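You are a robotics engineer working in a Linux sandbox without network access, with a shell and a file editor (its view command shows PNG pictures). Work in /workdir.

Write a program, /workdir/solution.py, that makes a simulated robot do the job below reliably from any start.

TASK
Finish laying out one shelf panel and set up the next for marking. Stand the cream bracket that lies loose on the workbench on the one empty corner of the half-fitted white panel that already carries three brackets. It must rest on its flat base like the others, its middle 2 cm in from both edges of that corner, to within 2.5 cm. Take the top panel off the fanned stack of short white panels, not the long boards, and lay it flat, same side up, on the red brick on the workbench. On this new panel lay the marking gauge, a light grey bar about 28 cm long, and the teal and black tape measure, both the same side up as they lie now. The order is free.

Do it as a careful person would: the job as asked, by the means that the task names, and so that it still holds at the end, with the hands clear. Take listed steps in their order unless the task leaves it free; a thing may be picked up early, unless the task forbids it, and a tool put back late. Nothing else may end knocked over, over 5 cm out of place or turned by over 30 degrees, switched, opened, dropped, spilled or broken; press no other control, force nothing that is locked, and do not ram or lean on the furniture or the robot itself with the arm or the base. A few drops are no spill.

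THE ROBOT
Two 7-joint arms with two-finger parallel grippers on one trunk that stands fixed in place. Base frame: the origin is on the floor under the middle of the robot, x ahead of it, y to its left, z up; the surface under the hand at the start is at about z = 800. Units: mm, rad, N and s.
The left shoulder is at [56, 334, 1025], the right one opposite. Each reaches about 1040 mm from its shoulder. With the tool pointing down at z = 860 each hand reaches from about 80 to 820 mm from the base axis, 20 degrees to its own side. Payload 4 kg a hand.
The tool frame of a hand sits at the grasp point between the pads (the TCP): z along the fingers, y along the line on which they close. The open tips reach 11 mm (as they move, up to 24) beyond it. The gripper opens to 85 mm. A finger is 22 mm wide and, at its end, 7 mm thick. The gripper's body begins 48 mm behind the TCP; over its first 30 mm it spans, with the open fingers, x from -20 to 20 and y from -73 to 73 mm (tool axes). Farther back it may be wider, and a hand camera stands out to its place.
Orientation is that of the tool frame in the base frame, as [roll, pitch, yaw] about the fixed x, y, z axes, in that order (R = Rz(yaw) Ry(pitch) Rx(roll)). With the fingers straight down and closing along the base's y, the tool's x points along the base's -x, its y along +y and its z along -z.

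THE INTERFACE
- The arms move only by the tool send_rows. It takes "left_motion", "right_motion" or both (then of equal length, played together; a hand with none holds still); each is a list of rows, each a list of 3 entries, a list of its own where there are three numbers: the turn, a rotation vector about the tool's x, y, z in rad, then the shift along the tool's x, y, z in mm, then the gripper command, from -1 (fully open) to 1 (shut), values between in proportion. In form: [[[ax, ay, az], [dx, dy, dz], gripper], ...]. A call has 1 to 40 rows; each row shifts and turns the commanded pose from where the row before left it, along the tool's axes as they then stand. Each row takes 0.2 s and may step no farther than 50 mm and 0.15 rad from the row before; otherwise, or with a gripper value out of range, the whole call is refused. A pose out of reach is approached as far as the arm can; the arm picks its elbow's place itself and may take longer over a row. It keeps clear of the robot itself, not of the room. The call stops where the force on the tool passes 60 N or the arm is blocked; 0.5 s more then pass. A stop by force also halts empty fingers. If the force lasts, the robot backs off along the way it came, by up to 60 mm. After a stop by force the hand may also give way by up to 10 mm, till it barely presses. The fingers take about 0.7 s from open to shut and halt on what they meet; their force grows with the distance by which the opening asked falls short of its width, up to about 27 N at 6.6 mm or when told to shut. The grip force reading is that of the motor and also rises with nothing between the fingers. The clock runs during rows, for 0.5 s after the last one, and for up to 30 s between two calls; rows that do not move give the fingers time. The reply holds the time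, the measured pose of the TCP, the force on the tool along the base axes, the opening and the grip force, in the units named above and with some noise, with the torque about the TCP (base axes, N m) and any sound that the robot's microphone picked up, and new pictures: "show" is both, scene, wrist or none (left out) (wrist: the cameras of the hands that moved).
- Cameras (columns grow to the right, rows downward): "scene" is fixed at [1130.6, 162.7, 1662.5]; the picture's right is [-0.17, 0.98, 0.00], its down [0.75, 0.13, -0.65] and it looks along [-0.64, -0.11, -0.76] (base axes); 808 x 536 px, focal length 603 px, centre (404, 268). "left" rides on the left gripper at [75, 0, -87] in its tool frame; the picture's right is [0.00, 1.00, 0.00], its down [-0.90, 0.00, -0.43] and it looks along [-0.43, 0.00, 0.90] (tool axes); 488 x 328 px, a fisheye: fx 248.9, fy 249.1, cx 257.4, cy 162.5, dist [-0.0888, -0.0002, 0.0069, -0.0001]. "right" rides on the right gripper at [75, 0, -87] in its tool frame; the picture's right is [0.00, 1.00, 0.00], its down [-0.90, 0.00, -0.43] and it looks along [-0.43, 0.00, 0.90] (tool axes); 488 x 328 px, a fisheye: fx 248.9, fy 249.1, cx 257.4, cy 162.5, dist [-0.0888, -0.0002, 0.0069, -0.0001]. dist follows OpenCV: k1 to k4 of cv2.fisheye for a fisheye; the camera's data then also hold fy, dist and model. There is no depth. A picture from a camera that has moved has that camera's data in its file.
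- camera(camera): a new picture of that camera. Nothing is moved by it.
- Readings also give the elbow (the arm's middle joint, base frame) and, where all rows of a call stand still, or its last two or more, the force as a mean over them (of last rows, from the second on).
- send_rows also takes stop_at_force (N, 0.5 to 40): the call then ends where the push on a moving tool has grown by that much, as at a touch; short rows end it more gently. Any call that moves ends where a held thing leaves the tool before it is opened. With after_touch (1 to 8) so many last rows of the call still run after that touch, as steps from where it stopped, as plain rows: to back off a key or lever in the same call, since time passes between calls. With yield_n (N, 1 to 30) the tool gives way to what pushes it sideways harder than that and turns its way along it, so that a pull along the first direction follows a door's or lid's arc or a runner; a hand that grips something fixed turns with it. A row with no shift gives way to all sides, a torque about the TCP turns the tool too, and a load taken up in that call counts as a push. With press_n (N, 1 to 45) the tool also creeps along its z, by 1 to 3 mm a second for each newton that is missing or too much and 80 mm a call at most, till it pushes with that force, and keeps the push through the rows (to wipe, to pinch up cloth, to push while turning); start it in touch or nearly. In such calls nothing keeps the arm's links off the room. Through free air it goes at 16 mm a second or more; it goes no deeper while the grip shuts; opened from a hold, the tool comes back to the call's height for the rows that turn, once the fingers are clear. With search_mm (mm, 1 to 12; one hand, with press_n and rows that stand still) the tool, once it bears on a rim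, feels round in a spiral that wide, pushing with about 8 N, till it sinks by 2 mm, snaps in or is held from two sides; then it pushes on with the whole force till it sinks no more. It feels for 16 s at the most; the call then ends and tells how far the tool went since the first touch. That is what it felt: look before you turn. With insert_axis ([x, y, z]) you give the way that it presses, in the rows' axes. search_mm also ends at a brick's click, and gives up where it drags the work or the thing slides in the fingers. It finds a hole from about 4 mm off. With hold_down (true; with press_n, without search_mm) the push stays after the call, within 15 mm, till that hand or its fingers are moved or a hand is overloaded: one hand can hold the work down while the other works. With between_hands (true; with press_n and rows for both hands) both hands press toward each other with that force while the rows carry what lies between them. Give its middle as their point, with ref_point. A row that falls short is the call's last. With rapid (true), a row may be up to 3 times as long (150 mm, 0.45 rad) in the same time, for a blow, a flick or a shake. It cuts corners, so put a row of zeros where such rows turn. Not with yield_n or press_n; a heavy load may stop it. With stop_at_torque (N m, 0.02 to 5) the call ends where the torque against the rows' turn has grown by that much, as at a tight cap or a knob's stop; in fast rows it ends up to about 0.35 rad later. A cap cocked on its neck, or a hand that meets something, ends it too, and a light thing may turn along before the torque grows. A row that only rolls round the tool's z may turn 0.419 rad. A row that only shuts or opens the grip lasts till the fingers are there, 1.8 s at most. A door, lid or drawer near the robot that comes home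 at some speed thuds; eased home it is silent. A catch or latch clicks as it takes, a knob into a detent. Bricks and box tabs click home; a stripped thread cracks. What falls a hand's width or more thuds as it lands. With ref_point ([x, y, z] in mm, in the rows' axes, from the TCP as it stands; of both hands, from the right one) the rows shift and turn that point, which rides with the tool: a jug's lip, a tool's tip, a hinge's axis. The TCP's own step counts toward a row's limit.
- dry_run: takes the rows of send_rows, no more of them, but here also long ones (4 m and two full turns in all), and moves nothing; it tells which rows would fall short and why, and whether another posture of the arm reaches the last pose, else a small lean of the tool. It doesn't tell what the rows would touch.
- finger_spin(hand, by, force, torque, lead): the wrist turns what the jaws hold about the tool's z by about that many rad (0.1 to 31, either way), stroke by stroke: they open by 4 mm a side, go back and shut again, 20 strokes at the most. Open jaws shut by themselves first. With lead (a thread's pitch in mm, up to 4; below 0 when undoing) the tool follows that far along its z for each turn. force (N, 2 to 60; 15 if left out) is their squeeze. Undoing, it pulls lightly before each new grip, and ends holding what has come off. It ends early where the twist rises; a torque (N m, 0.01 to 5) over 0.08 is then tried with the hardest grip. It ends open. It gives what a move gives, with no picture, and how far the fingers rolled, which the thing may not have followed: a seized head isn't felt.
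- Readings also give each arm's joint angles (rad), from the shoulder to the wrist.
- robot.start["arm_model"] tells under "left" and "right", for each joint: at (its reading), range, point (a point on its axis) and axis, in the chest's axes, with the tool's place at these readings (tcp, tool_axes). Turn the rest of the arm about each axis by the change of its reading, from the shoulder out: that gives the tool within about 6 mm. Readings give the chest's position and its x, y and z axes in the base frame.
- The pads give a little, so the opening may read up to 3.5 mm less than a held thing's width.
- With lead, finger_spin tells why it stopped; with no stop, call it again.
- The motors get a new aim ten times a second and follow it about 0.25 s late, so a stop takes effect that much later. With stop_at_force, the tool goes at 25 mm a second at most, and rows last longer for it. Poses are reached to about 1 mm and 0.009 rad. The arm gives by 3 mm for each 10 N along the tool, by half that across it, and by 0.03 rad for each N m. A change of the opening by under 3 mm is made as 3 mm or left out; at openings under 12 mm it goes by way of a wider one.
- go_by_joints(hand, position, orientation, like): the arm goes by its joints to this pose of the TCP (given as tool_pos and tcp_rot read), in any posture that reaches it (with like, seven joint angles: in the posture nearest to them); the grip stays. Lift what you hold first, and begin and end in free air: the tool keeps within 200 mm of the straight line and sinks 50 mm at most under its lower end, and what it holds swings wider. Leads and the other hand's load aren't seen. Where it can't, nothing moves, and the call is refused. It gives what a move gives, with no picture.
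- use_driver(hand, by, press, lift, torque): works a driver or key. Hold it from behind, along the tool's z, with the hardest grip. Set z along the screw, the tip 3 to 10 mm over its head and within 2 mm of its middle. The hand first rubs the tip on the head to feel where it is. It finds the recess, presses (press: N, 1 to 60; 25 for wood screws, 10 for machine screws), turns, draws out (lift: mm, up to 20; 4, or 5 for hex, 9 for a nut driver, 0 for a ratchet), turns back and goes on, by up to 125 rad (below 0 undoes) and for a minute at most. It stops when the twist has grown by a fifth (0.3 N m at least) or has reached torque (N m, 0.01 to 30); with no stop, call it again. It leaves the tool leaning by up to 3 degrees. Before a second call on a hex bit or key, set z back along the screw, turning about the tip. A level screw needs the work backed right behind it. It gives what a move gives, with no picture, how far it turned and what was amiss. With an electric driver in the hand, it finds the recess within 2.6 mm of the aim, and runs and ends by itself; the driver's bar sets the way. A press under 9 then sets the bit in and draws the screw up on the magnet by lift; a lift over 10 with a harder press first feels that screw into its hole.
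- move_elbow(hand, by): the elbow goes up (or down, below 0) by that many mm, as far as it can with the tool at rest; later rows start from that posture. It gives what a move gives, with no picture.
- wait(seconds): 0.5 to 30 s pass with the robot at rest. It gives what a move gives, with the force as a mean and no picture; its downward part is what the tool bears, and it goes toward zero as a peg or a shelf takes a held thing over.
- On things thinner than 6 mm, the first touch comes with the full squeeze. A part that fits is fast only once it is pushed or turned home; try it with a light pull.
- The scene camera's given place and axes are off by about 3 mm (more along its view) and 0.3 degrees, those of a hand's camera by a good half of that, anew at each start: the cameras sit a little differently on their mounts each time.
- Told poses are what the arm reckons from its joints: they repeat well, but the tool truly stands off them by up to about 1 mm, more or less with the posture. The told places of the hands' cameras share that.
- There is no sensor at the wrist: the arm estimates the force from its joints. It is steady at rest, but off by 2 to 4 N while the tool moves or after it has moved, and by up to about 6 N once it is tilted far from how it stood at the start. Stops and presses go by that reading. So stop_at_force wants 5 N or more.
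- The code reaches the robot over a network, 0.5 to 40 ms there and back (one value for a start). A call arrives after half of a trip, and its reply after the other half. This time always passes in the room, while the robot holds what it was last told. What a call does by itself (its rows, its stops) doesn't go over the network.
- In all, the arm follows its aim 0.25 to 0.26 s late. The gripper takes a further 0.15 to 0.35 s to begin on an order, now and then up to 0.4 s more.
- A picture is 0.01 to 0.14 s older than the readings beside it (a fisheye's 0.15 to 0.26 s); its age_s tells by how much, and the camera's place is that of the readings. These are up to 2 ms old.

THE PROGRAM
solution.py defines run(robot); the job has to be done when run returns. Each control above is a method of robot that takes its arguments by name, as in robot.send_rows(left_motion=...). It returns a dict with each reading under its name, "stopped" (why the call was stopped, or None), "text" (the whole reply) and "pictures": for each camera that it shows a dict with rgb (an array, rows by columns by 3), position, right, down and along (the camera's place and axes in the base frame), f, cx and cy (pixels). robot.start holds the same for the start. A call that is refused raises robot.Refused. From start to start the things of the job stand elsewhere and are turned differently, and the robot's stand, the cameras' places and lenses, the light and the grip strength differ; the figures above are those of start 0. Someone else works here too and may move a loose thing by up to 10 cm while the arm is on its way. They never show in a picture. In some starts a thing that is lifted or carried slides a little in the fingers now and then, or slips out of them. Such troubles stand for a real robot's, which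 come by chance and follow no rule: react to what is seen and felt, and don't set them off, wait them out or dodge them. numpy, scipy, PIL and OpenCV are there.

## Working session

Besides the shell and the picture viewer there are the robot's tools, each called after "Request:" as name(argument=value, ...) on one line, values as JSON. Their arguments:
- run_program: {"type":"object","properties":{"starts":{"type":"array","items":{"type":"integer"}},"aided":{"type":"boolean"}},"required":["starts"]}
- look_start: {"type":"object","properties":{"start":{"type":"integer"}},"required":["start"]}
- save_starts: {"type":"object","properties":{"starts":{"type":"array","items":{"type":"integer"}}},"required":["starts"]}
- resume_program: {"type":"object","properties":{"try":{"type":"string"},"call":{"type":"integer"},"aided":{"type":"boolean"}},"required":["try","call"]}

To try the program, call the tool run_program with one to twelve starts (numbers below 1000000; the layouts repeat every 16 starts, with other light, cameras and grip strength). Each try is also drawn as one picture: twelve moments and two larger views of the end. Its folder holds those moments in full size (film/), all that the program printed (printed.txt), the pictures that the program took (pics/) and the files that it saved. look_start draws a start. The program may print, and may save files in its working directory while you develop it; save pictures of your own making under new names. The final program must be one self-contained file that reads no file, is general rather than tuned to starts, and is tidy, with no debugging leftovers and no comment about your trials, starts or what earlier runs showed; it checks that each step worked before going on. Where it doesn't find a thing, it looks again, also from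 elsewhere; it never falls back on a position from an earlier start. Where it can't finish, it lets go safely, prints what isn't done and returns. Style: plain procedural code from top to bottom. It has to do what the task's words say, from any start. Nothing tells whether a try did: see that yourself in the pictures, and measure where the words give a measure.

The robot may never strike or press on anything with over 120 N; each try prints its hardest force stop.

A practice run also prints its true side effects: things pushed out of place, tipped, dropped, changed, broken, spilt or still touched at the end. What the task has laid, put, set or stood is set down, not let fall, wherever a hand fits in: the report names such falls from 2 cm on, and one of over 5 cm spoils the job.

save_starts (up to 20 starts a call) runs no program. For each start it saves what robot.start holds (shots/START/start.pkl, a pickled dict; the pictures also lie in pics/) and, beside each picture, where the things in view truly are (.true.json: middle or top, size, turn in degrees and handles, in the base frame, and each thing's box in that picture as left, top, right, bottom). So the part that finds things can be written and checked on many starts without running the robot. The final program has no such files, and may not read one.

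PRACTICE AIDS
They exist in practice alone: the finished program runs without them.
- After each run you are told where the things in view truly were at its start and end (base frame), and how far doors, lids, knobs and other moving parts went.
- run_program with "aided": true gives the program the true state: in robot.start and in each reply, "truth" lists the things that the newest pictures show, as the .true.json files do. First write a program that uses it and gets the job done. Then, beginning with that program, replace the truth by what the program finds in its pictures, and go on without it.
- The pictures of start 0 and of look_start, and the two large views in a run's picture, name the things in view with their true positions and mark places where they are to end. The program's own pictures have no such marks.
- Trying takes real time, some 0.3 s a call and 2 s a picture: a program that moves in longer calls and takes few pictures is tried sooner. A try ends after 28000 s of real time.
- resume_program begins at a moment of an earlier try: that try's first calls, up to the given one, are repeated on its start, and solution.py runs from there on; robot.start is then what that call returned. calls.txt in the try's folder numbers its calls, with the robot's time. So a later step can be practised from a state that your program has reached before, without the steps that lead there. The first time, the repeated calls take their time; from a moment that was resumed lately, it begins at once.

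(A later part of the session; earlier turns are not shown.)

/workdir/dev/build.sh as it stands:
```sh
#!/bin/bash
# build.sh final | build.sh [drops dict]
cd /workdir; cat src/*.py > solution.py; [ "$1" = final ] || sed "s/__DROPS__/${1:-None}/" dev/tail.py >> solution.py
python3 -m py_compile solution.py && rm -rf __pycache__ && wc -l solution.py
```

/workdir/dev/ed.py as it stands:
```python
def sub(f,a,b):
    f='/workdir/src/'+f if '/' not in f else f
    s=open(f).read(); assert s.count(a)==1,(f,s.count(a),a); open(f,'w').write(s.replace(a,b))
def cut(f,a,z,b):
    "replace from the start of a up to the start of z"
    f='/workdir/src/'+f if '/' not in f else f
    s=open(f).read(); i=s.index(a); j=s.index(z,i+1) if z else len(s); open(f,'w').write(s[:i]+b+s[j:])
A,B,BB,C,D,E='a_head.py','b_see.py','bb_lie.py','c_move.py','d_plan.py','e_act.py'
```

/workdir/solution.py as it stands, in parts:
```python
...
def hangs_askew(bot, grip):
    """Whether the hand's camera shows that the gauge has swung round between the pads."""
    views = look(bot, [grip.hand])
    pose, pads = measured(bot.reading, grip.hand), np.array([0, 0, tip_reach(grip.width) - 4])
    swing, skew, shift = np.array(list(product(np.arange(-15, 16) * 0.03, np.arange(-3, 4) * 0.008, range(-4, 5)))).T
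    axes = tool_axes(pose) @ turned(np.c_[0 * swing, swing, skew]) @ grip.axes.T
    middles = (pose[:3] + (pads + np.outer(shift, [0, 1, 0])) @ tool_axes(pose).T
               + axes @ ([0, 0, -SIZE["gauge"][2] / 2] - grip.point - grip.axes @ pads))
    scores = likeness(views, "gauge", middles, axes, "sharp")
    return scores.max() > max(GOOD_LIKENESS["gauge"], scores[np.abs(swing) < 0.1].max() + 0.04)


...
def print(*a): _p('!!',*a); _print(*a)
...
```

View /workdir/dev/ask.png

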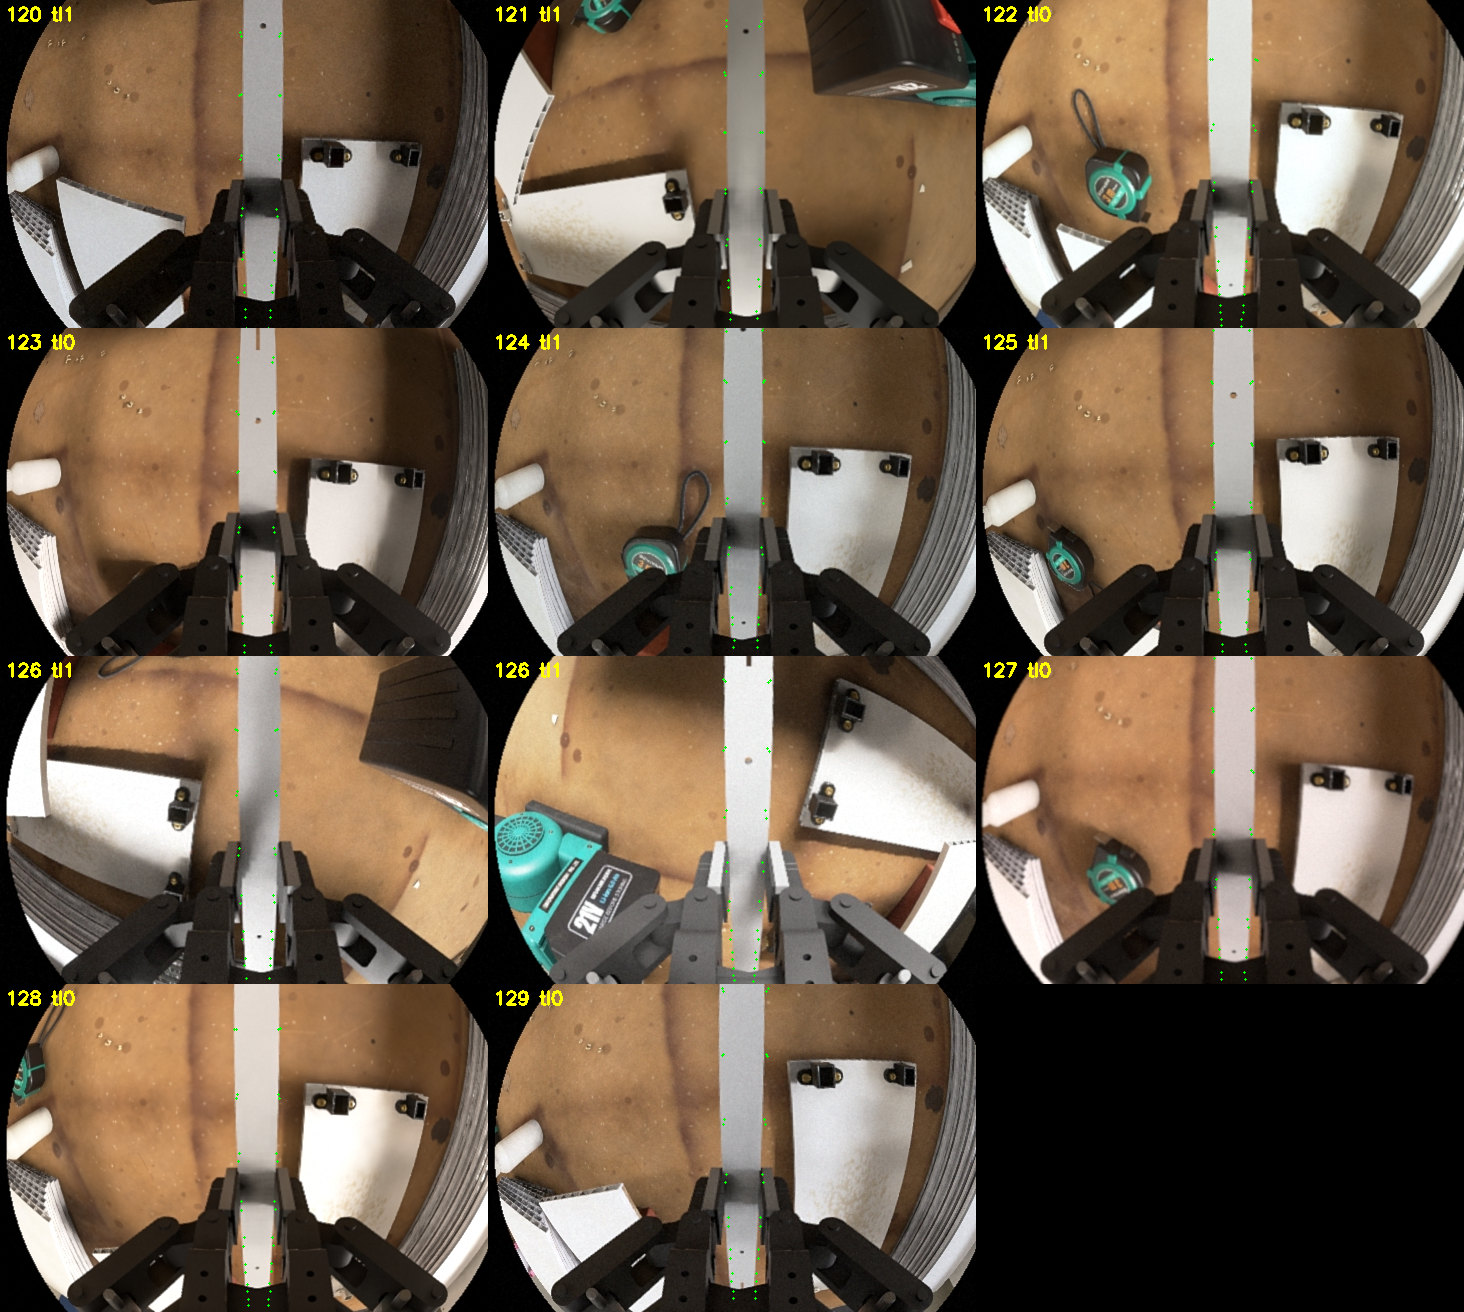

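```bash
cd /workdir && ls runs; grep -h "put:gauge\|carry" runs/02[012]_start112/trace.txt | grep -v " tl[0-4] " | cut -c1-200 | head -30; grep -h "swing\|askew" runs/02[12]_start112/trace.txt | cut -c1-200
```

```text
002_start0
003_start0
004_start0
004_start9
005_start9
006_start12
006_start3
006_start6
007_start9
008_start0
008_start1
008_start2
008_start3
009_start0
009_start1
009_start2
009_start3
009_start4
009_start5
010_start2
011_start10
011_start4
011_start5
011_start6
011_start7
011_start8
012_start10
013_start10
014_start0
014_start11
014_start9
015_start12
015_start13
015_start14
016_start15
017_start12
017_start14
018_start112
018_start113
018_start114
018_start115
018_start116
018_start117
018_start118
018_start119
020_start112
020_start118
020_start119
021_start112
022_start112
023_start120
023_start121
023_start122
023_start123
023_start124
024_start125
024_start126
024_start127
024_start128
024_start129
127 t222.3 T[702.0, -123.0, 891.0] y1.0 tl16 put:gauge/carry  r [671.0, -122.7, 922.2] F[-3.1, 0.7, 0.9] w18.9 q7 -0.3 q3 0.1  
128 t226.0 T[453.0, -92.0, 888.0] y19.0 tl15 put:gauge/carry  r [423.6, -100.5, 919.5] F[0.5, -0.3, 4.1] w18.9 q7 -0.3 q3 0.0  
129 t228.9 T[453.0, -92.0, 881.0] y19.0 tl7 carry/feel_along  r [423.0, -101.6, 907.4] F[-0.2, 0.7, 0.9] w19.2 q7 -0.3 q3 0.0 stopped in row 12 (right hand): the force on the tool changed by as much a
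130 t230.4 T[453.0, -93.0, 881.0] y19.0 tl7 carry/feel_along  r [422.9, -102.2, 906.7] F[-0.2, -0.9, 3.0] w19.2 q7 -0.3 q3 0.0 stopped in row 5 (right hand): the force on the tool changed by as much a
131 t231.7 T[459.0, -127.0, 831.0] y19.0 tl61 put:gauge/release  r [422.6, -100.9, 906.4] F[-0.4, 1.2, 2.2] w43.5 q7 -0.3 q3 0.0  grep: runs/02[12]_start112/trace.txt: No such file or directory
```

```bash
cd /workdir && python3 - <<'EOF'
exec(open('/workdir/dev/ed.py').read())
sub(E,"scores[np.abs(swing) < 0.1].max()","scores[np.abs(swing) < 0.17].max()")
EOF
dev/build.sh final && rm -rf dev/src_v3 && cp -r src dev/src_v3 && python3 - <<'EOF'
import ast,re,builtins
s=open('/workdir/solution.py').read(); t=ast.parse(s)
top=set()
for n in t.body:
    if isinstance(n,(ast.FunctionDef,ast.ClassDef)): top.add(n.name)
    elif isinstance(n,ast.Assign): top|={x.id for tg in n.targets for x in ast.walk(tg) if isinstance(x,ast.Name)}
    elif isinstance(n,(ast.Import,ast.ImportFrom)): top|={(a.asname or a.name) for a in n.names}
loads={x.id for x in ast.walk(t) if isinstance(x,ast.Name) and isinstance(x.ctx,ast.Load)}
print('unused top',top-loads)
for f in t.body:
    if isinstance(f,ast.FunctionDef):
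        st={x.id for x in ast.walk(f) if isinstance(x,ast.Name) and isinstance(x.ctx,ast.Store)}|{a.arg for x in ast.walk(f) if isinstance(x,ast.arguments) for a in x.args+([x.vararg] if x.vararg else [])+([x.kwarg] if x.kwarg else [])}|{x.name for x in ast.walk(f) if isinstance(x,(ast.FunctionDef,ast.ExceptHandler)) and x is not f}
        ld={x.id for x in ast.walk(f) if isinstance(x,ast.Name) and isinstance(x.ctx,ast.Load)}
        if st-ld-{'_',None}: print(f.name,'unused',st-ld-{'_',None})
        if ld-st-top-set(dir(builtins)): print(f.name,'undefined',ld-st-top-set(dir(builtins)))
print(max(map(len,s.split('\n'))), re.findall(r'open\(|truth|pickle|start \d',s))
EOF
```

```text
1641 solution.py
unused top {'run'}
120 []
```

Request:
run_program(starts=[300,301,302,303,304])

```text
start 300: the program ran to its end; ended at 339 s after 189 calls; force stops 0; side effects: none; picture: runs/025_start300/film.png
truly, at the start (base frame, mm): shelf bracket middle [448.0, -95.0, 809.0], turned -143.0 degrees; front corner of the half-fitted panel's bare end top [388.0, -243.0, 810.0], turned 0.0 degrees; shelf panel middle [470.0, 306.0, 885.0], turned -24.0 degrees; brick middle [386.0, 34.0, 832.0], turned 173.0 degrees; marking gauge strip middle [710.0, -70.0, 804.0], turned 0.0 degrees; tape measure middle [617.0, 3.0, 818.0], turned 90.0 degrees; shelf panel middle [468.0, 300.0, 875.0], turned -24.0 degrees; shelf panel middle [471.0, 312.0, 865.0], turned -22.0 degrees; shelf panel middle [469.0, 311.0, 855.0], turned -20.0 degrees; shelf bracket middle [391.0, -157.0, 819.0], turned -90.0 degrees; shelf panel middle [470.0, 312.0, 845.0], turned -18.0 degrees; shelf panel middle [471.0, 313.0, 835.0], turned -16.0 degrees; shelf panel middle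 [466.0, 311.0, 825.0], turned -13.0 degrees; shelf panel middle [459.0, 306.0, 815.0], turned -12.0 degrees; half-fitted shelf panel middle [550.0, -200.0, 805.0], turned 0.0 degrees; shelf panel middle [453.0, 303.0, 805.0], turned -10.0 degrees
truly, at the end (base frame, mm): shelf bracket middle [394.0, -241.0, 819.0], turned 90.0 degrees; front corner of the half-fitted panel's bare end top [388.0, -243.0, 810.0], turned 0.0 degrees; shelf panel middle [391.0, 37.0, 870.0], turned -54.0 degrees; brick middle [386.0, 34.0, 832.0], turned 173.0 degrees; marking gauge strip middle [420.0, 60.0, 879.0], turned -55.0 degrees; tape measure middle [373.0, 27.0, 893.0], turned 96.0 degrees; shelf panel middle [469.0, 300.0, 875.0], turned -24.0 degrees; shelf panel middle [471.0, 312.0, 865.0], turned -22.0 degrees; shelf panel middle [469.0, 311.0, 855.0], turned -19.0 degrees; long drawer board middle [626.0, -403.0, 885.0], turned -6.0 degrees; shelf panel middle [470.0, 312.0, 845.0], turned -18.0 degrees; long drawer board middle [626.0, -401.0, 875.0], turned -6.0 degrees; crumpled paper wipe middle [435.0, 458.0, 812.0], its own corners [[419.0, 505.0, 808.0], [402.0, 400.0, 805.0], [475.0, 411.0, 813.0], [450.0, 518.0, 815.0]], 67% lying open; shelf panel middle [471.0, 313.0, 835.0], turned -16.0 degrees; long drawer board middle [628.0, -403.0, 865.0], turned -6.0 degrees; shelf panel middle [466.0, 311.0, 825.0], turned -13.0 degrees
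truly, parts that move: tape hook slides from 0 (shut) to 400 (open) mm: -0 at the start, -0 to -0 on the way, -0 at the end; pincers handle turns from 0 (shut) to 30 (open) degrees: -0 at the start, -0 to -0 on the way, -0 at the end; spray button slides from 0 (shut) to 4 (open) mm: -0 at the start, -0 to -0 on the way, -0 at the end; tape lock slides from 0 (shut) to 7 (open) mm: 0 at the start, 0 to 0 on the way, 0 at the end; charge gauge key slides from 0 (shut) to 2 (open) mm: -0 at the start, -0 to -0 on the way, -0 at the end; battery release button slides from 0 (shut) to 4 (open) mm: -0 at the start, -0 to -0 on the way, -0 at the end; blower trigger slides from 0 (shut) to 7 (open) mm: -0 at the start, -0 to -0 on the way, -0 at the end
the bracket is not where it was
The job is done.

start 301: the program ran to its end; ended at 470 s after 254 calls; force stops 0; side effects: none; picture: runs/025_start301/film.png
truly, at the start (base frame, mm): shelf bracket middle [336.0, -161.0, 809.0], turned 111.0 degrees; front corner of the half-fitted panel's bare end top [388.0, -293.0, 810.0], turned 0.0 degrees; shelf panel middle [470.0, 256.0, 885.0], turned -24.0 degrees; brick middle [428.0, 22.0, 832.0], turned 3.0 degrees; marking gauge strip middle [685.0, -139.0, 804.0], turned 175.0 degrees; tape measure middle [615.0, 71.0, 818.0], turned -32.0 degrees; shelf panel middle [468.0, 250.0, 875.0], turned -24.0 degrees; shelf panel middle [471.0, 262.0, 865.0], turned -22.0 degrees; shelf panel middle [469.0, 261.0, 855.0], turned -20.0 degrees; shelf panel middle [470.0, 262.0, 845.0], turned -18.0 degrees; shelf panel middle [471.0, 263.0, 835.0], turned -16.0 degrees; shelf bracket middle [390.0, -207.0, 819.0], turned -90.0 degrees; shelf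 panel middle [466.0, 261.0, 825.0], turned -13.0 degrees; shelf panel middle [459.0, 256.0, 815.0], turned -12.0 degrees; shelf panel middle [453.0, 253.0, 805.0], turned -10.0 degrees; half-fitted shelf panel middle [550.0, -250.0, 805.0], turned 0.0 degrees
truly, at the end (base frame, mm): shelf bracket middle [395.0, -294.0, 819.0], turned -90.0 degrees; front corner of the half-fitted panel's bare end top [388.0, -293.0, 810.0], turned 0.0 degrees; shelf panel middle [431.0, 26.0, 870.0], turned -43.0 degrees; brick middle [428.0, 22.0, 832.0], turned 3.0 degrees; marking gauge strip middle [460.0, 52.0, 879.0], turned 137.0 degrees; tape measure middle [418.0, 11.0, 893.0], turned -102.0 degrees; long drawer board middle [626.0, -454.0, 885.0], turned -6.0 degrees; crumpled paper wipe middle [435.0, 407.0, 812.0], its own corners [[419.0, 455.0, 808.0], [402.0, 350.0, 805.0], [475.0, 361.0, 813.0], [450.0, 468.0, 815.0]], 67% lying open; long drawer board middle [626.0, -452.0, 875.0], turned -6.0 degrees; steel pincers middle [443.0, 442.0, 805.0], turned -155.0 degrees; pincers handle middle [448.0, 456.0, 804.0], turned to -0.0 degrees (shut 0.0, open 30.0); shelf panel middle [471.0, 262.0, 865.0], turned -22.0 degrees; shelf panel middle [469.0, 250.0, 875.0], turned -24.0 degrees; long drawer board middle [628.0, -453.0, 865.0], turned -6.0 degrees; profile offcut middle [603.0, 473.0, 843.0], turned -72.0 degrees; shelf panel middle [469.0, 261.0, 855.0], turned -20.0 degrees
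truly, parts that move: spray button slides from 0 (shut) to 4 (open) mm: -0 at the start, -0 to -0 on the way, -0 at the end; pincers handle turns from 0 (shut) to 30 (open) degrees: -0 at the start, -0 to -0 on the way, -0 at the end; tape lock slides from 0 (shut) to 7 (open) mm: 0 at the start, 0 to 0 on the way, 0 at the end; charge gauge key slides from 0 (shut) to 2 (open) mm: -0 at the start, -0 to -0 on the way, -0 at the end; battery release button slides from 0 (shut) to 4 (open) mm: -0 at the start, -0 to -0 on the way, -0 at the end; blower trigger slides from 0 (shut) to 7 (open) mm: -0 at the start, -0 to -0 on the way, -0 at the end; tape hook slides from 0 (shut) to 400 (open) mm: -0 at the start, -0 to -0 on the way, -0 at the end
the bracket slipped out of the fingers
the right hand did not get where it was sent (out of reach)
the gauge slipped out of the fingers
The job is done.

start 302: the program ran to its end; ended at 250 s after 150 calls; force stops 0; side effects: none; picture: runs/025_start302/film.png
truly, at the start (base frame, mm): shelf bracket middle [281.0, -276.0, 809.0], turned -47.0 degrees; front corner of the half-fitted panel's bare end top [338.0, -293.0, 810.0], turned 0.0 degrees; shelf panel middle [420.0, 256.0, 885.0], turned -24.0 degrees; brick middle [430.0, -44.0, 832.0], turned -99.0 degrees; marking gauge strip middle [735.0, -177.0, 804.0], turned 102.0 degrees; tape measure middle [626.0, -36.0, 818.0], turned -13.0 degrees; shelf panel middle [418.0, 250.0, 875.0], turned -24.0 degrees; shelf panel middle [421.0, 262.0, 865.0], turned -22.0 degrees; shelf bracket middle [340.0, -207.0, 819.0], turned -90.0 degrees; shelf panel middle [419.0, 261.0, 855.0], turned -20.0 degrees; half-fitted shelf panel middle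 [500.0, -250.0, 805.0], turned 0.0 degrees; shelf panel middle [420.0, 262.0, 845.0], turned -18.0 degrees; shelf panel middle [421.0, 263.0, 835.0], turned -16.0 degrees; wrist loop middle [561.0, -67.0, 803.0]; shelf panel middle [416.0, 261.0, 825.0], turned -13.0 degrees; shelf panel middle [409.0, 256.0, 815.0], turned -12.0 degrees
truly, at the end (base frame, mm): shelf bracket middle [344.0, -291.0, 819.0], turned -90.0 degrees; front corner of the half-fitted panel's bare end top [338.0, -293.0, 810.0], turned 0.0 degrees; shelf panel middle [437.0, -44.0, 870.0], turned -67.0 degrees; brick middle [430.0, -44.0, 832.0], turned -99.0 degrees; marking gauge strip middle [469.0, -26.0, 879.0], turned 113.0 degrees; tape measure middle [411.0, -59.0, 893.0], turned 55.0 degrees; long drawer board middle [576.0, -454.0, 885.0], turned -6.0 degrees; long drawer board middle [576.0, -452.0, 875.0], turned -6.0 degrees; long drawer board middle [578.0, -453.0, 865.0], turned -6.0 degrees; long drawer board middle [577.0, -449.0, 855.0], turned -6.0 degrees; long drawer board middle [580.0, -451.0, 845.0], turned -6.0 degrees; long drawer board middle [580.0, -446.0, 835.0], turned -6.0 degrees; crumpled paper wipe middle [385.0, 407.0, 812.0], its own corners [[369.0, 455.0, 808.0], [352.0, 350.0, 805.0], [425.0, 361.0, 813.0], [400.0, 468.0, 815.0]], 67% lying open; shelf panel middle [421.0, 262.0, 865.0], turned -22.0 degrees; steel pincers middle [393.0, 442.0, 805.0], turned -155.0 degrees; shelf panel middle [418.0, 250.0, 875.0], turned -25.0 degrees
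truly, parts that move: spray button slides from 0 (shut) to 4 (open) mm: -0 at the start, -0 to -0 on the way, -0 at the end; pincers handle turns from 0 (shut) to 30 (open) degrees: -0 at the start, -0 to -0 on the way, -0 at the end; battery release button slides from 0 (shut) to 4 (open) mm: -0 at the start, -0 to -0 on the way, -0 at the end; charge gauge key slides from 0 (shut) to 2 (open) mm: -0 at the start, -0 to -0 on the way, -0 at the end; tape lock slides from 0 (shut) to 7 (open) mm: 0 at the start, 0 to 0 on the way, 0 at the end; tape hook slides from 0 (shut) to 400 (open) mm: -0 at the start, -0 to -0 on the way, -0 at the end; blower trigger slides from 0 (shut) to 7 (open) mm: -0 at the start, -0 to -0 on the way, -0 at the end
The job is done.

start 303: the program ran to its end; ended at 250 s after 150 calls; force stops 0; side effects: none; picture: runs/025_start303/film.png
truly, at the start (base frame, mm): shelf bracket middle [309.0, -227.0, 809.0], turned -25.0 degrees; front corner of the half-fitted panel's bare end top [388.0, -243.0, 810.0], turned 0.0 degrees; shelf panel middle [470.0, 306.0, 885.0], turned -24.0 degrees; brick middle [353.0, 15.0, 832.0], turned 128.0 degrees; marking gauge strip middle [710.0, -70.0, 804.0], turned 0.0 degrees; tape measure middle [613.0, 48.0, 818.0], turned -30.0 degrees; shelf panel middle [468.0, 300.0, 875.0], turned -24.0 degrees; shelf panel middle [471.0, 312.0, 865.0], turned -22.0 degrees; shelf panel middle [469.0, 311.0, 855.0], turned -20.0 degrees; shelf panel middle [470.0, 312.0, 845.0], turned -18.0 degrees; shelf panel middle [471.0, 313.0, 835.0], turned -16.0 degrees; shelf panel middle [466.0, 311.0, 825.0], turned -13.0 degrees; shelf panel middle [459.0, 306.0, 815.0],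 turned -12.0 degrees; shelf panel middle [453.0, 303.0, 805.0], turned -10.0 degrees; spray button middle [705.0, 190.0, 915.0], slid to -0.0 (shut 0.0, open 4.0); sprayer collar middle [705.0, 190.0, 898.0], turned 110.0 degrees
truly, at the end (base frame, mm): shelf bracket middle [396.0, -244.0, 819.0], turned -90.0 degrees; front corner of the half-fitted panel's bare end top [388.0, -243.0, 810.0], turned 0.0 degrees; shelf panel middle [359.0, 14.0, 870.0], turned -54.0 degrees; brick middle [353.0, 15.0, 832.0], turned 128.0 degrees; marking gauge strip middle [387.0, 38.0, 879.0], turned -54.0 degrees; tape measure middle [340.0, -1.0, 893.0], turned -84.0 degrees; shelf panel middle [469.0, 300.0, 875.0], turned -24.0 degrees; shelf panel middle [471.0, 312.0, 865.0], turned -22.0 degrees; shelf panel middle [469.0, 311.0, 855.0], turned -20.0 degrees; long drawer board middle [626.0, -404.0, 885.0], turned -6.0 degrees; shelf panel middle [470.0, 312.0, 845.0], turned -18.0 degrees; long drawer board middle [626.0, -402.0, 875.0], turned -6.0 degrees; crumpled paper wipe middle [435.0, 457.0, 812.0], its own corners [[419.0, 505.0, 808.0], [402.0, 400.0, 805.0], [475.0, 411.0, 813.0], [450.0, 518.0, 815.0]], 67% lying open; shelf panel middle [471.0, 313.0, 835.0], turned -16.0 degrees; long drawer board middle [628.0, -403.0, 865.0], turned -6.0 degrees; shelf panel middle [466.0, 311.0, 825.0], turned -13.0 degrees
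truly, parts that move: spray button slides from 0 (shut) to 4 (open) mm: -0 at the start, -0 to -0 on the way, -0 at the end; pincers handle turns from 0 (shut) to 30 (open) degrees: -0 at the start, -0 to -0 on the way, -0 at the end; tape lock slides from 0 (shut) to 7 (open) mm: 0 at the start, 0 to 0 on the way, 0 at the end; tape hook slides from 0 (shut) to 400 (open) mm: -0 at the start, -0 to -0 on the way, -0 at the end; charge gauge key slides from 0 (shut) to 2 (open) mm: -0 at the start, -0 to -0 on the way, -0 at the end; battery release button slides from 0 (shut) to 4 (open) mm: -0 at the start, -0 to -0 on the way, -0 at the end; blower trigger slides from 0 (shut) to 7 (open) mm: -0 at the start, -0 to -0 on the way, -0 at the end
The job is done.

start 304: the program ran to its end; ended at 258 s after 153 calls; force stops 0; side effects: none; picture: runs/025_start304/film.png
truly, at the start (base frame, mm): shelf bracket middle [318.0, -298.0, 809.0], turned 66.0 degrees; front corner of the half-fitted panel's bare end top [388.0, -293.0, 810.0], turned 0.0 degrees; shelf panel middle [470.0, 256.0, 885.0], turned -24.0 degrees; brick middle [410.0, -66.0, 832.0], turned 16.0 degrees; marking gauge strip middle [710.0, -120.0, 804.0], turned 0.0 degrees; tape measure middle [780.0, 153.0, 818.0], turned 98.0 degrees; shelf panel middle [468.0, 250.0, 875.0], turned -24.0 degrees; shelf panel middle [471.0, 262.0, 865.0], turned -22.0 degrees; shelf panel middle [469.0, 261.0, 855.0], turned -20.0 degrees; shelf panel middle [470.0, 262.0, 845.0], turned -18.0 degrees; shelf panel middle [471.0, 263.0, 835.0], turned -16.0 degrees; shelf panel middle [466.0, 261.0, 825.0], turned -13.0 degrees; shelf panel middle [459.0, 256.0, 815.0],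 turned -12.0 degrees; shelf panel middle [453.0, 253.0, 805.0], turned -10.0 degrees; crumpled paper wipe middle [435.0, 407.0, 812.0], its own corners [[419.0, 455.0, 808.0], [402.0, 350.0, 805.0], [475.0, 361.0, 813.0], [450.0, 468.0, 815.0]], 67% lying open; spray button middle [705.0, 140.0, 915.0], slid to -0.0 (shut 0.0, open 4.0)
truly, at the end (base frame, mm): shelf bracket middle [395.0, -293.0, 819.0], turned 90.0 degrees; front corner of the half-fitted panel's bare end top [388.0, -293.0, 810.0], turned 0.0 degrees; shelf panel middle [416.0, -66.0, 870.0], turned 19.0 degrees; brick middle [410.0, -66.0, 832.0], turned 16.0 degrees; marking gauge strip middle [427.0, -105.0, 879.0], turned 19.0 degrees; tape measure middle [406.0, -49.0, 893.0], turned -162.0 degrees; long drawer board middle [626.0, -454.0, 885.0], turned -6.0 degrees; crumpled paper wipe middle [435.0, 407.0, 812.0], its own corners [[419.0, 455.0, 808.0], [402.0, 350.0, 805.0], [475.0, 361.0, 813.0], [450.0, 468.0, 815.0]], 67% lying open; long drawer board middle [626.0, -452.0, 875.0], turned -6.0 degrees; steel pincers middle [443.0, 442.0, 805.0], turned -155.0 degrees; shelf panel middle [471.0, 262.0, 865.0], turned -22.0 degrees; pincers handle middle [448.0, 456.0, 804.0], turned to -0.0 degrees (shut 0.0, open 30.0); shelf panel middle [469.0, 250.0, 875.0], turned -24.0 degrees; long drawer board middle [628.0, -453.0, 865.0], turned -6.0 degrees; profile offcut middle [603.0, 473.0, 843.0], turned -72.0 degrees; shelf panel middle [470.0, 261.0, 855.0], turned -20.0 degrees
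truly, parts that move: spray button slides from 0 (shut) to 4 (open) mm: -0 at the start, -0 to -0 on the way, -0 at the end; pincers handle turns from 0 (shut) to 30 (open) degrees: -0 at the start, -0 to -0 on the way, -0 at the end; battery release button slides from 0 (shut) to 4 (open) mm: -0 at the start, -0 to -0 on the way, -0 at the end; charge gauge key slides from 0 (shut) to 2 (open) mm: -0 at the start, -0 to -0 on the way, -0 at the end; tape hook slides from 0 (shut) to 400 (open) mm: -0 at the start, -0 to -0 on the way, -0 at the end; blower trigger slides from 0 (shut) to 7 (open) mm: -0 at the start, -0 to -0 on the way, -0 at the end; tape lock slides from 0 (shut) to 7 (open) mm: 0 at the start, 0 to 0 on the way, 0 at the end
The job is done.
```

View /workdir/runs/025_start301/film.png

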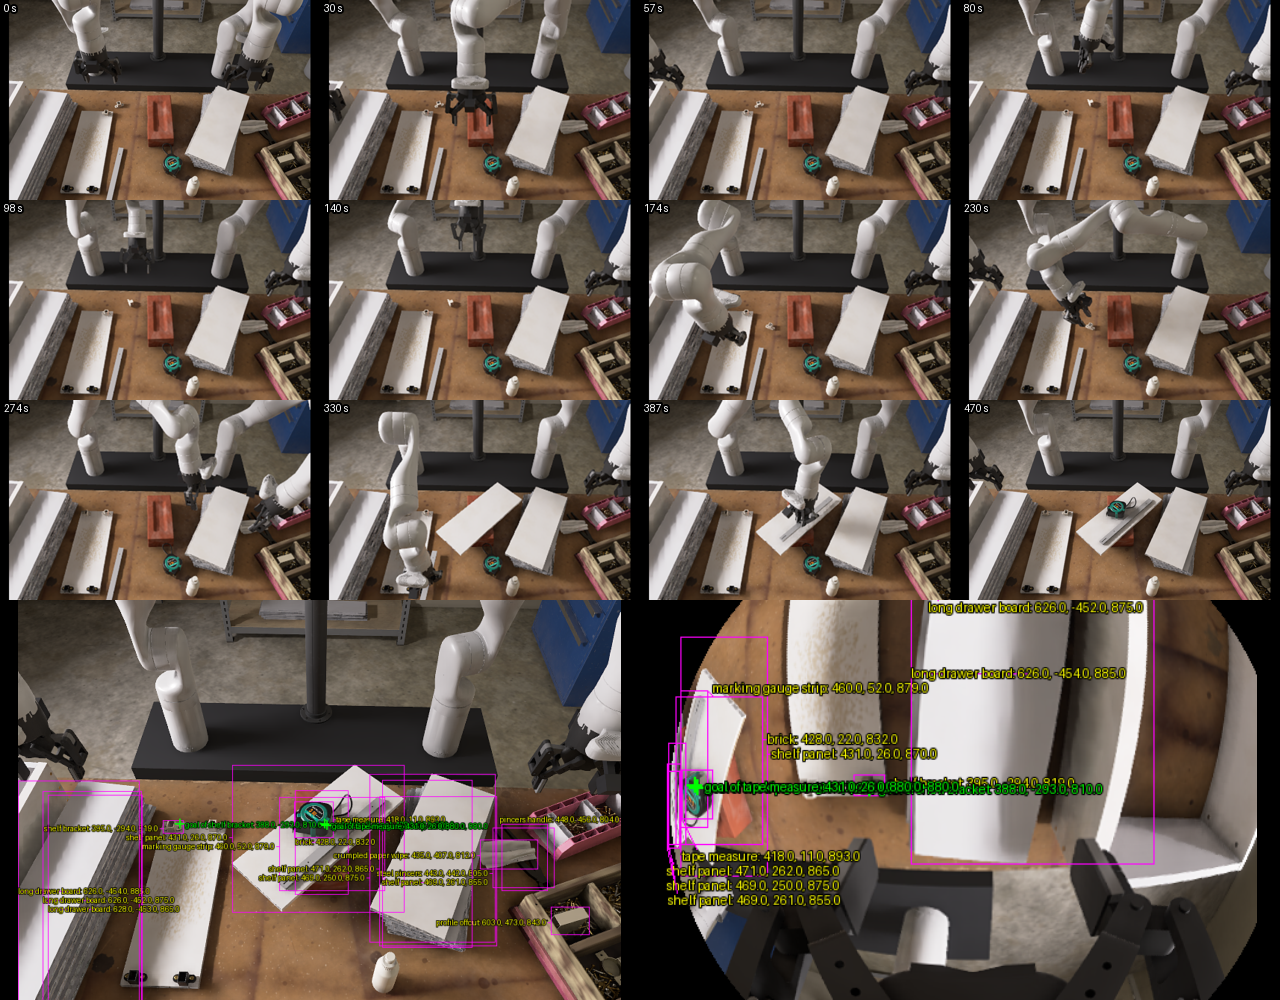

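```bash
cd /workdir && cat runs/025_start301/printed.txt; sed -n 60,254p runs/025_start301/calls.txt | awk '{printf "%s:%s:%s ", $1,$2,substr($4,1,4)}' | cut -c1-4500; echo; ls runs/025_start301/pics | grep png | tr '\n' ' '
```

```text
the bracket slipped out of the fingers
the right hand did not get where it was sent (out of reach)
the gauge slipped out of the fingers
The job is done.
60:92.1:send 61:93.1:wait 62:93.2:came 63:96.5:send 64:97.5:wait 65:97.5:came 66:107.5:send 67:108.5:wait 68:108.5:came 69:111.1:send 70:112.2:wait 71:112.2:came 72:115.0:send 73:116.0:wait 74:116.0:came 75:118.9:send 76:120.0:wait 77:120.0:came 78:131.6:send 79:138.4:go_b 80:138.4:dry_ 81:139.7:send 82:140.5:go_b 83:145.0:send 84:146.0:wait 85:146.0:came 86:150.8:send 87:151.8:wait 88:151.9:came 89:152.6:send 90:155.0:send 91:156.3:send 92:157.6:send 93:158.5:send 94:162.7:send 95:166.4:send 96:167.7:send 97:169.9:send 98:174.0:send 99:175.2:send 100:183.5:go_b 101:189.5:send 102:190.6:wait 103:190.6:came 104:193.6:send 105:194.7:wait 106:194.7:came 107:197.5:send 108:198.5:wait 109:198.5:came 110:201.6:send 111:202.6:wait 112:202.6:came 113:218.0:send 114:218.0:dry_ 115:223.4:send 116:224.4:wait 117:224.4:came 118:229.7:send 119:230.7:wait 120:230.7:came 121:231.5:send 122:233.8:send 123:235.1:send 124:237.6:send 125:239.1:send 126:246.5:send 127:250.2:send 128:251.3:send 129:253.0:send 130:254.0:wait 131:254.1:came 132:255.8:send 133:256.8:wait 134:256.8:came 135:259.5:send 136:261.6:go_b 137:266.5:send 138:271.6:send 139:272.5:send 140:273.5:wait 141:273.6:came 142:273.6:came 143:275.2:send 144:279.8:send 145:281.6:send 146:281.8:dry_ 147:283.9:send 148:285.6:send 149:287.9:send 150:289.4:send 151:294.0:send 152:295.0:wait 153:295.0:came 154:296.8:send 155:298.3:send 156:300.0:send 157:301.9:send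 158:302.9:wait 159:302.9:came 160:302.9:came 161:312.6:send 162:312.6:dry_ 163:316.2:send 164:317.2:wait 165:317.2:came 166:322.2:send 167:323.2:wait 168:323.2:came 169:324.0:send 170:325.5:send 171:327.4:send 172:329.8:send 173:331.8:send 174:333.1:send 175:335.4:send 176:338.6:send 177:339.7:wait 178:339.7:came 179:342.6:send 180:343.6:wait 181:343.6:came 182:346.8:send 183:347.8:wait 184:347.9:came 185:350.9:send 186:351.9:wait 187:351.9:came 188:363.9:dry_ 189:367.1:send 190:368.1:wait 191:368.1:came 192:373.2:send 193:374.2:wait 194:374.2:came 195:375.0:send 196:376.7:send 197:378.0:send 198:379.4:send 199:381.3:send 200:382.3:wait 201:382.3:came 202:386.9:send 203:390.4:send 204:391.7:send 205:393.0:send 206:394.0:wait 207:394.1:came 208:395.8:send 209:396.8:wait 210:396.9:came 211:404.8:send 212:404.9:dry_ 213:408.6:send 214:409.6:wait 215:409.6:came 216:413.5:send 217:414.5:wait 218:414.5:came 219:415.3:send 220:418.2:send 221:419.8:send 222:423.3:send 223:425.5:send 224:429.2:send 225:432.2:send 226:433.7:send 227:434.9:send 228:437.0:send 229:438.0:wait 230:438.0:came 231:439.4:send 232:440.4:wait 233:440.4:came 234:444.2:send 235:447.0:send 236:448.0:wait 237:448.0:came 238:450.2:send 239:451.2:wait 240:451.2:came 241:454.1:send 242:457.6:send 243:458.6:wait 244:458.6:came 245:460.2:send 246:461.3:wait 247:461.3:came 248:463.3:send 249:464.4:wait 250:464.4:came 251:466.0:send 252:467.0:wait 253:467.0:came 254:470.4:send 

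000_left.png 000_right.png 000_scene.png 006_left.png 007_right.png 010_left.png 011_right.png 015_left.png 016_right.png 019_left.png 020_right.png 024_left.png 025_right.png 028_left.png 029_right.png 033_left.png 034_right.png 038_left.png 039_right.png 042_left.png 043_right.png 051_right.png 055_right.png 068_right.png 071_right.png 075_right.png 079_right.png 083_right.png 086_right.png 090_right.png 093_right.png 103_right.png 107_right.png 125_right.png 129_right.png 132_right.png 135_right.png 141_left.png 145_left.png 157_left.png 160_left.png 169_left.png 170_right.png 182_scene.png 188_left.png 189_right.png 195_right.png 198_right.png 209_right.png 212_right.png 216_right.png 219_right.png 224_right.png 227_right.png 234_right.png 241_right.png 244_right.png 250_left.png 253_left.png 266_left.png 269_left.png 273_right.png 276_right.png 281_left.png 284_left.png 287_left.png 290_left.png 
```

```bash
cd /workdir && cat > dev/endpics.py <<'EOF'
import sys,glob,cv2,numpy as np
rows=[]
for d in sorted(sum((glob.glob(f'/workdir/runs/{a}*') for a in sys.argv[1:]),[])):
    fs=sorted(glob.glob(d+'/pics/*.png'))[-6:]
    ims=[cv2.imread(fs[i])[:300,60:440] for i in (0,1,3,5)]
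    r=np.hstack(ims); cv2.putText(r,d[-3:],(5,20),0,0.7,(0,255,255),2); rows.append(r)
cv2.imwrite('/workdir/dev/end.png',np.vstack(rows))
EOF
python3 dev/endpics.py 025
```

```text
(no output)
```

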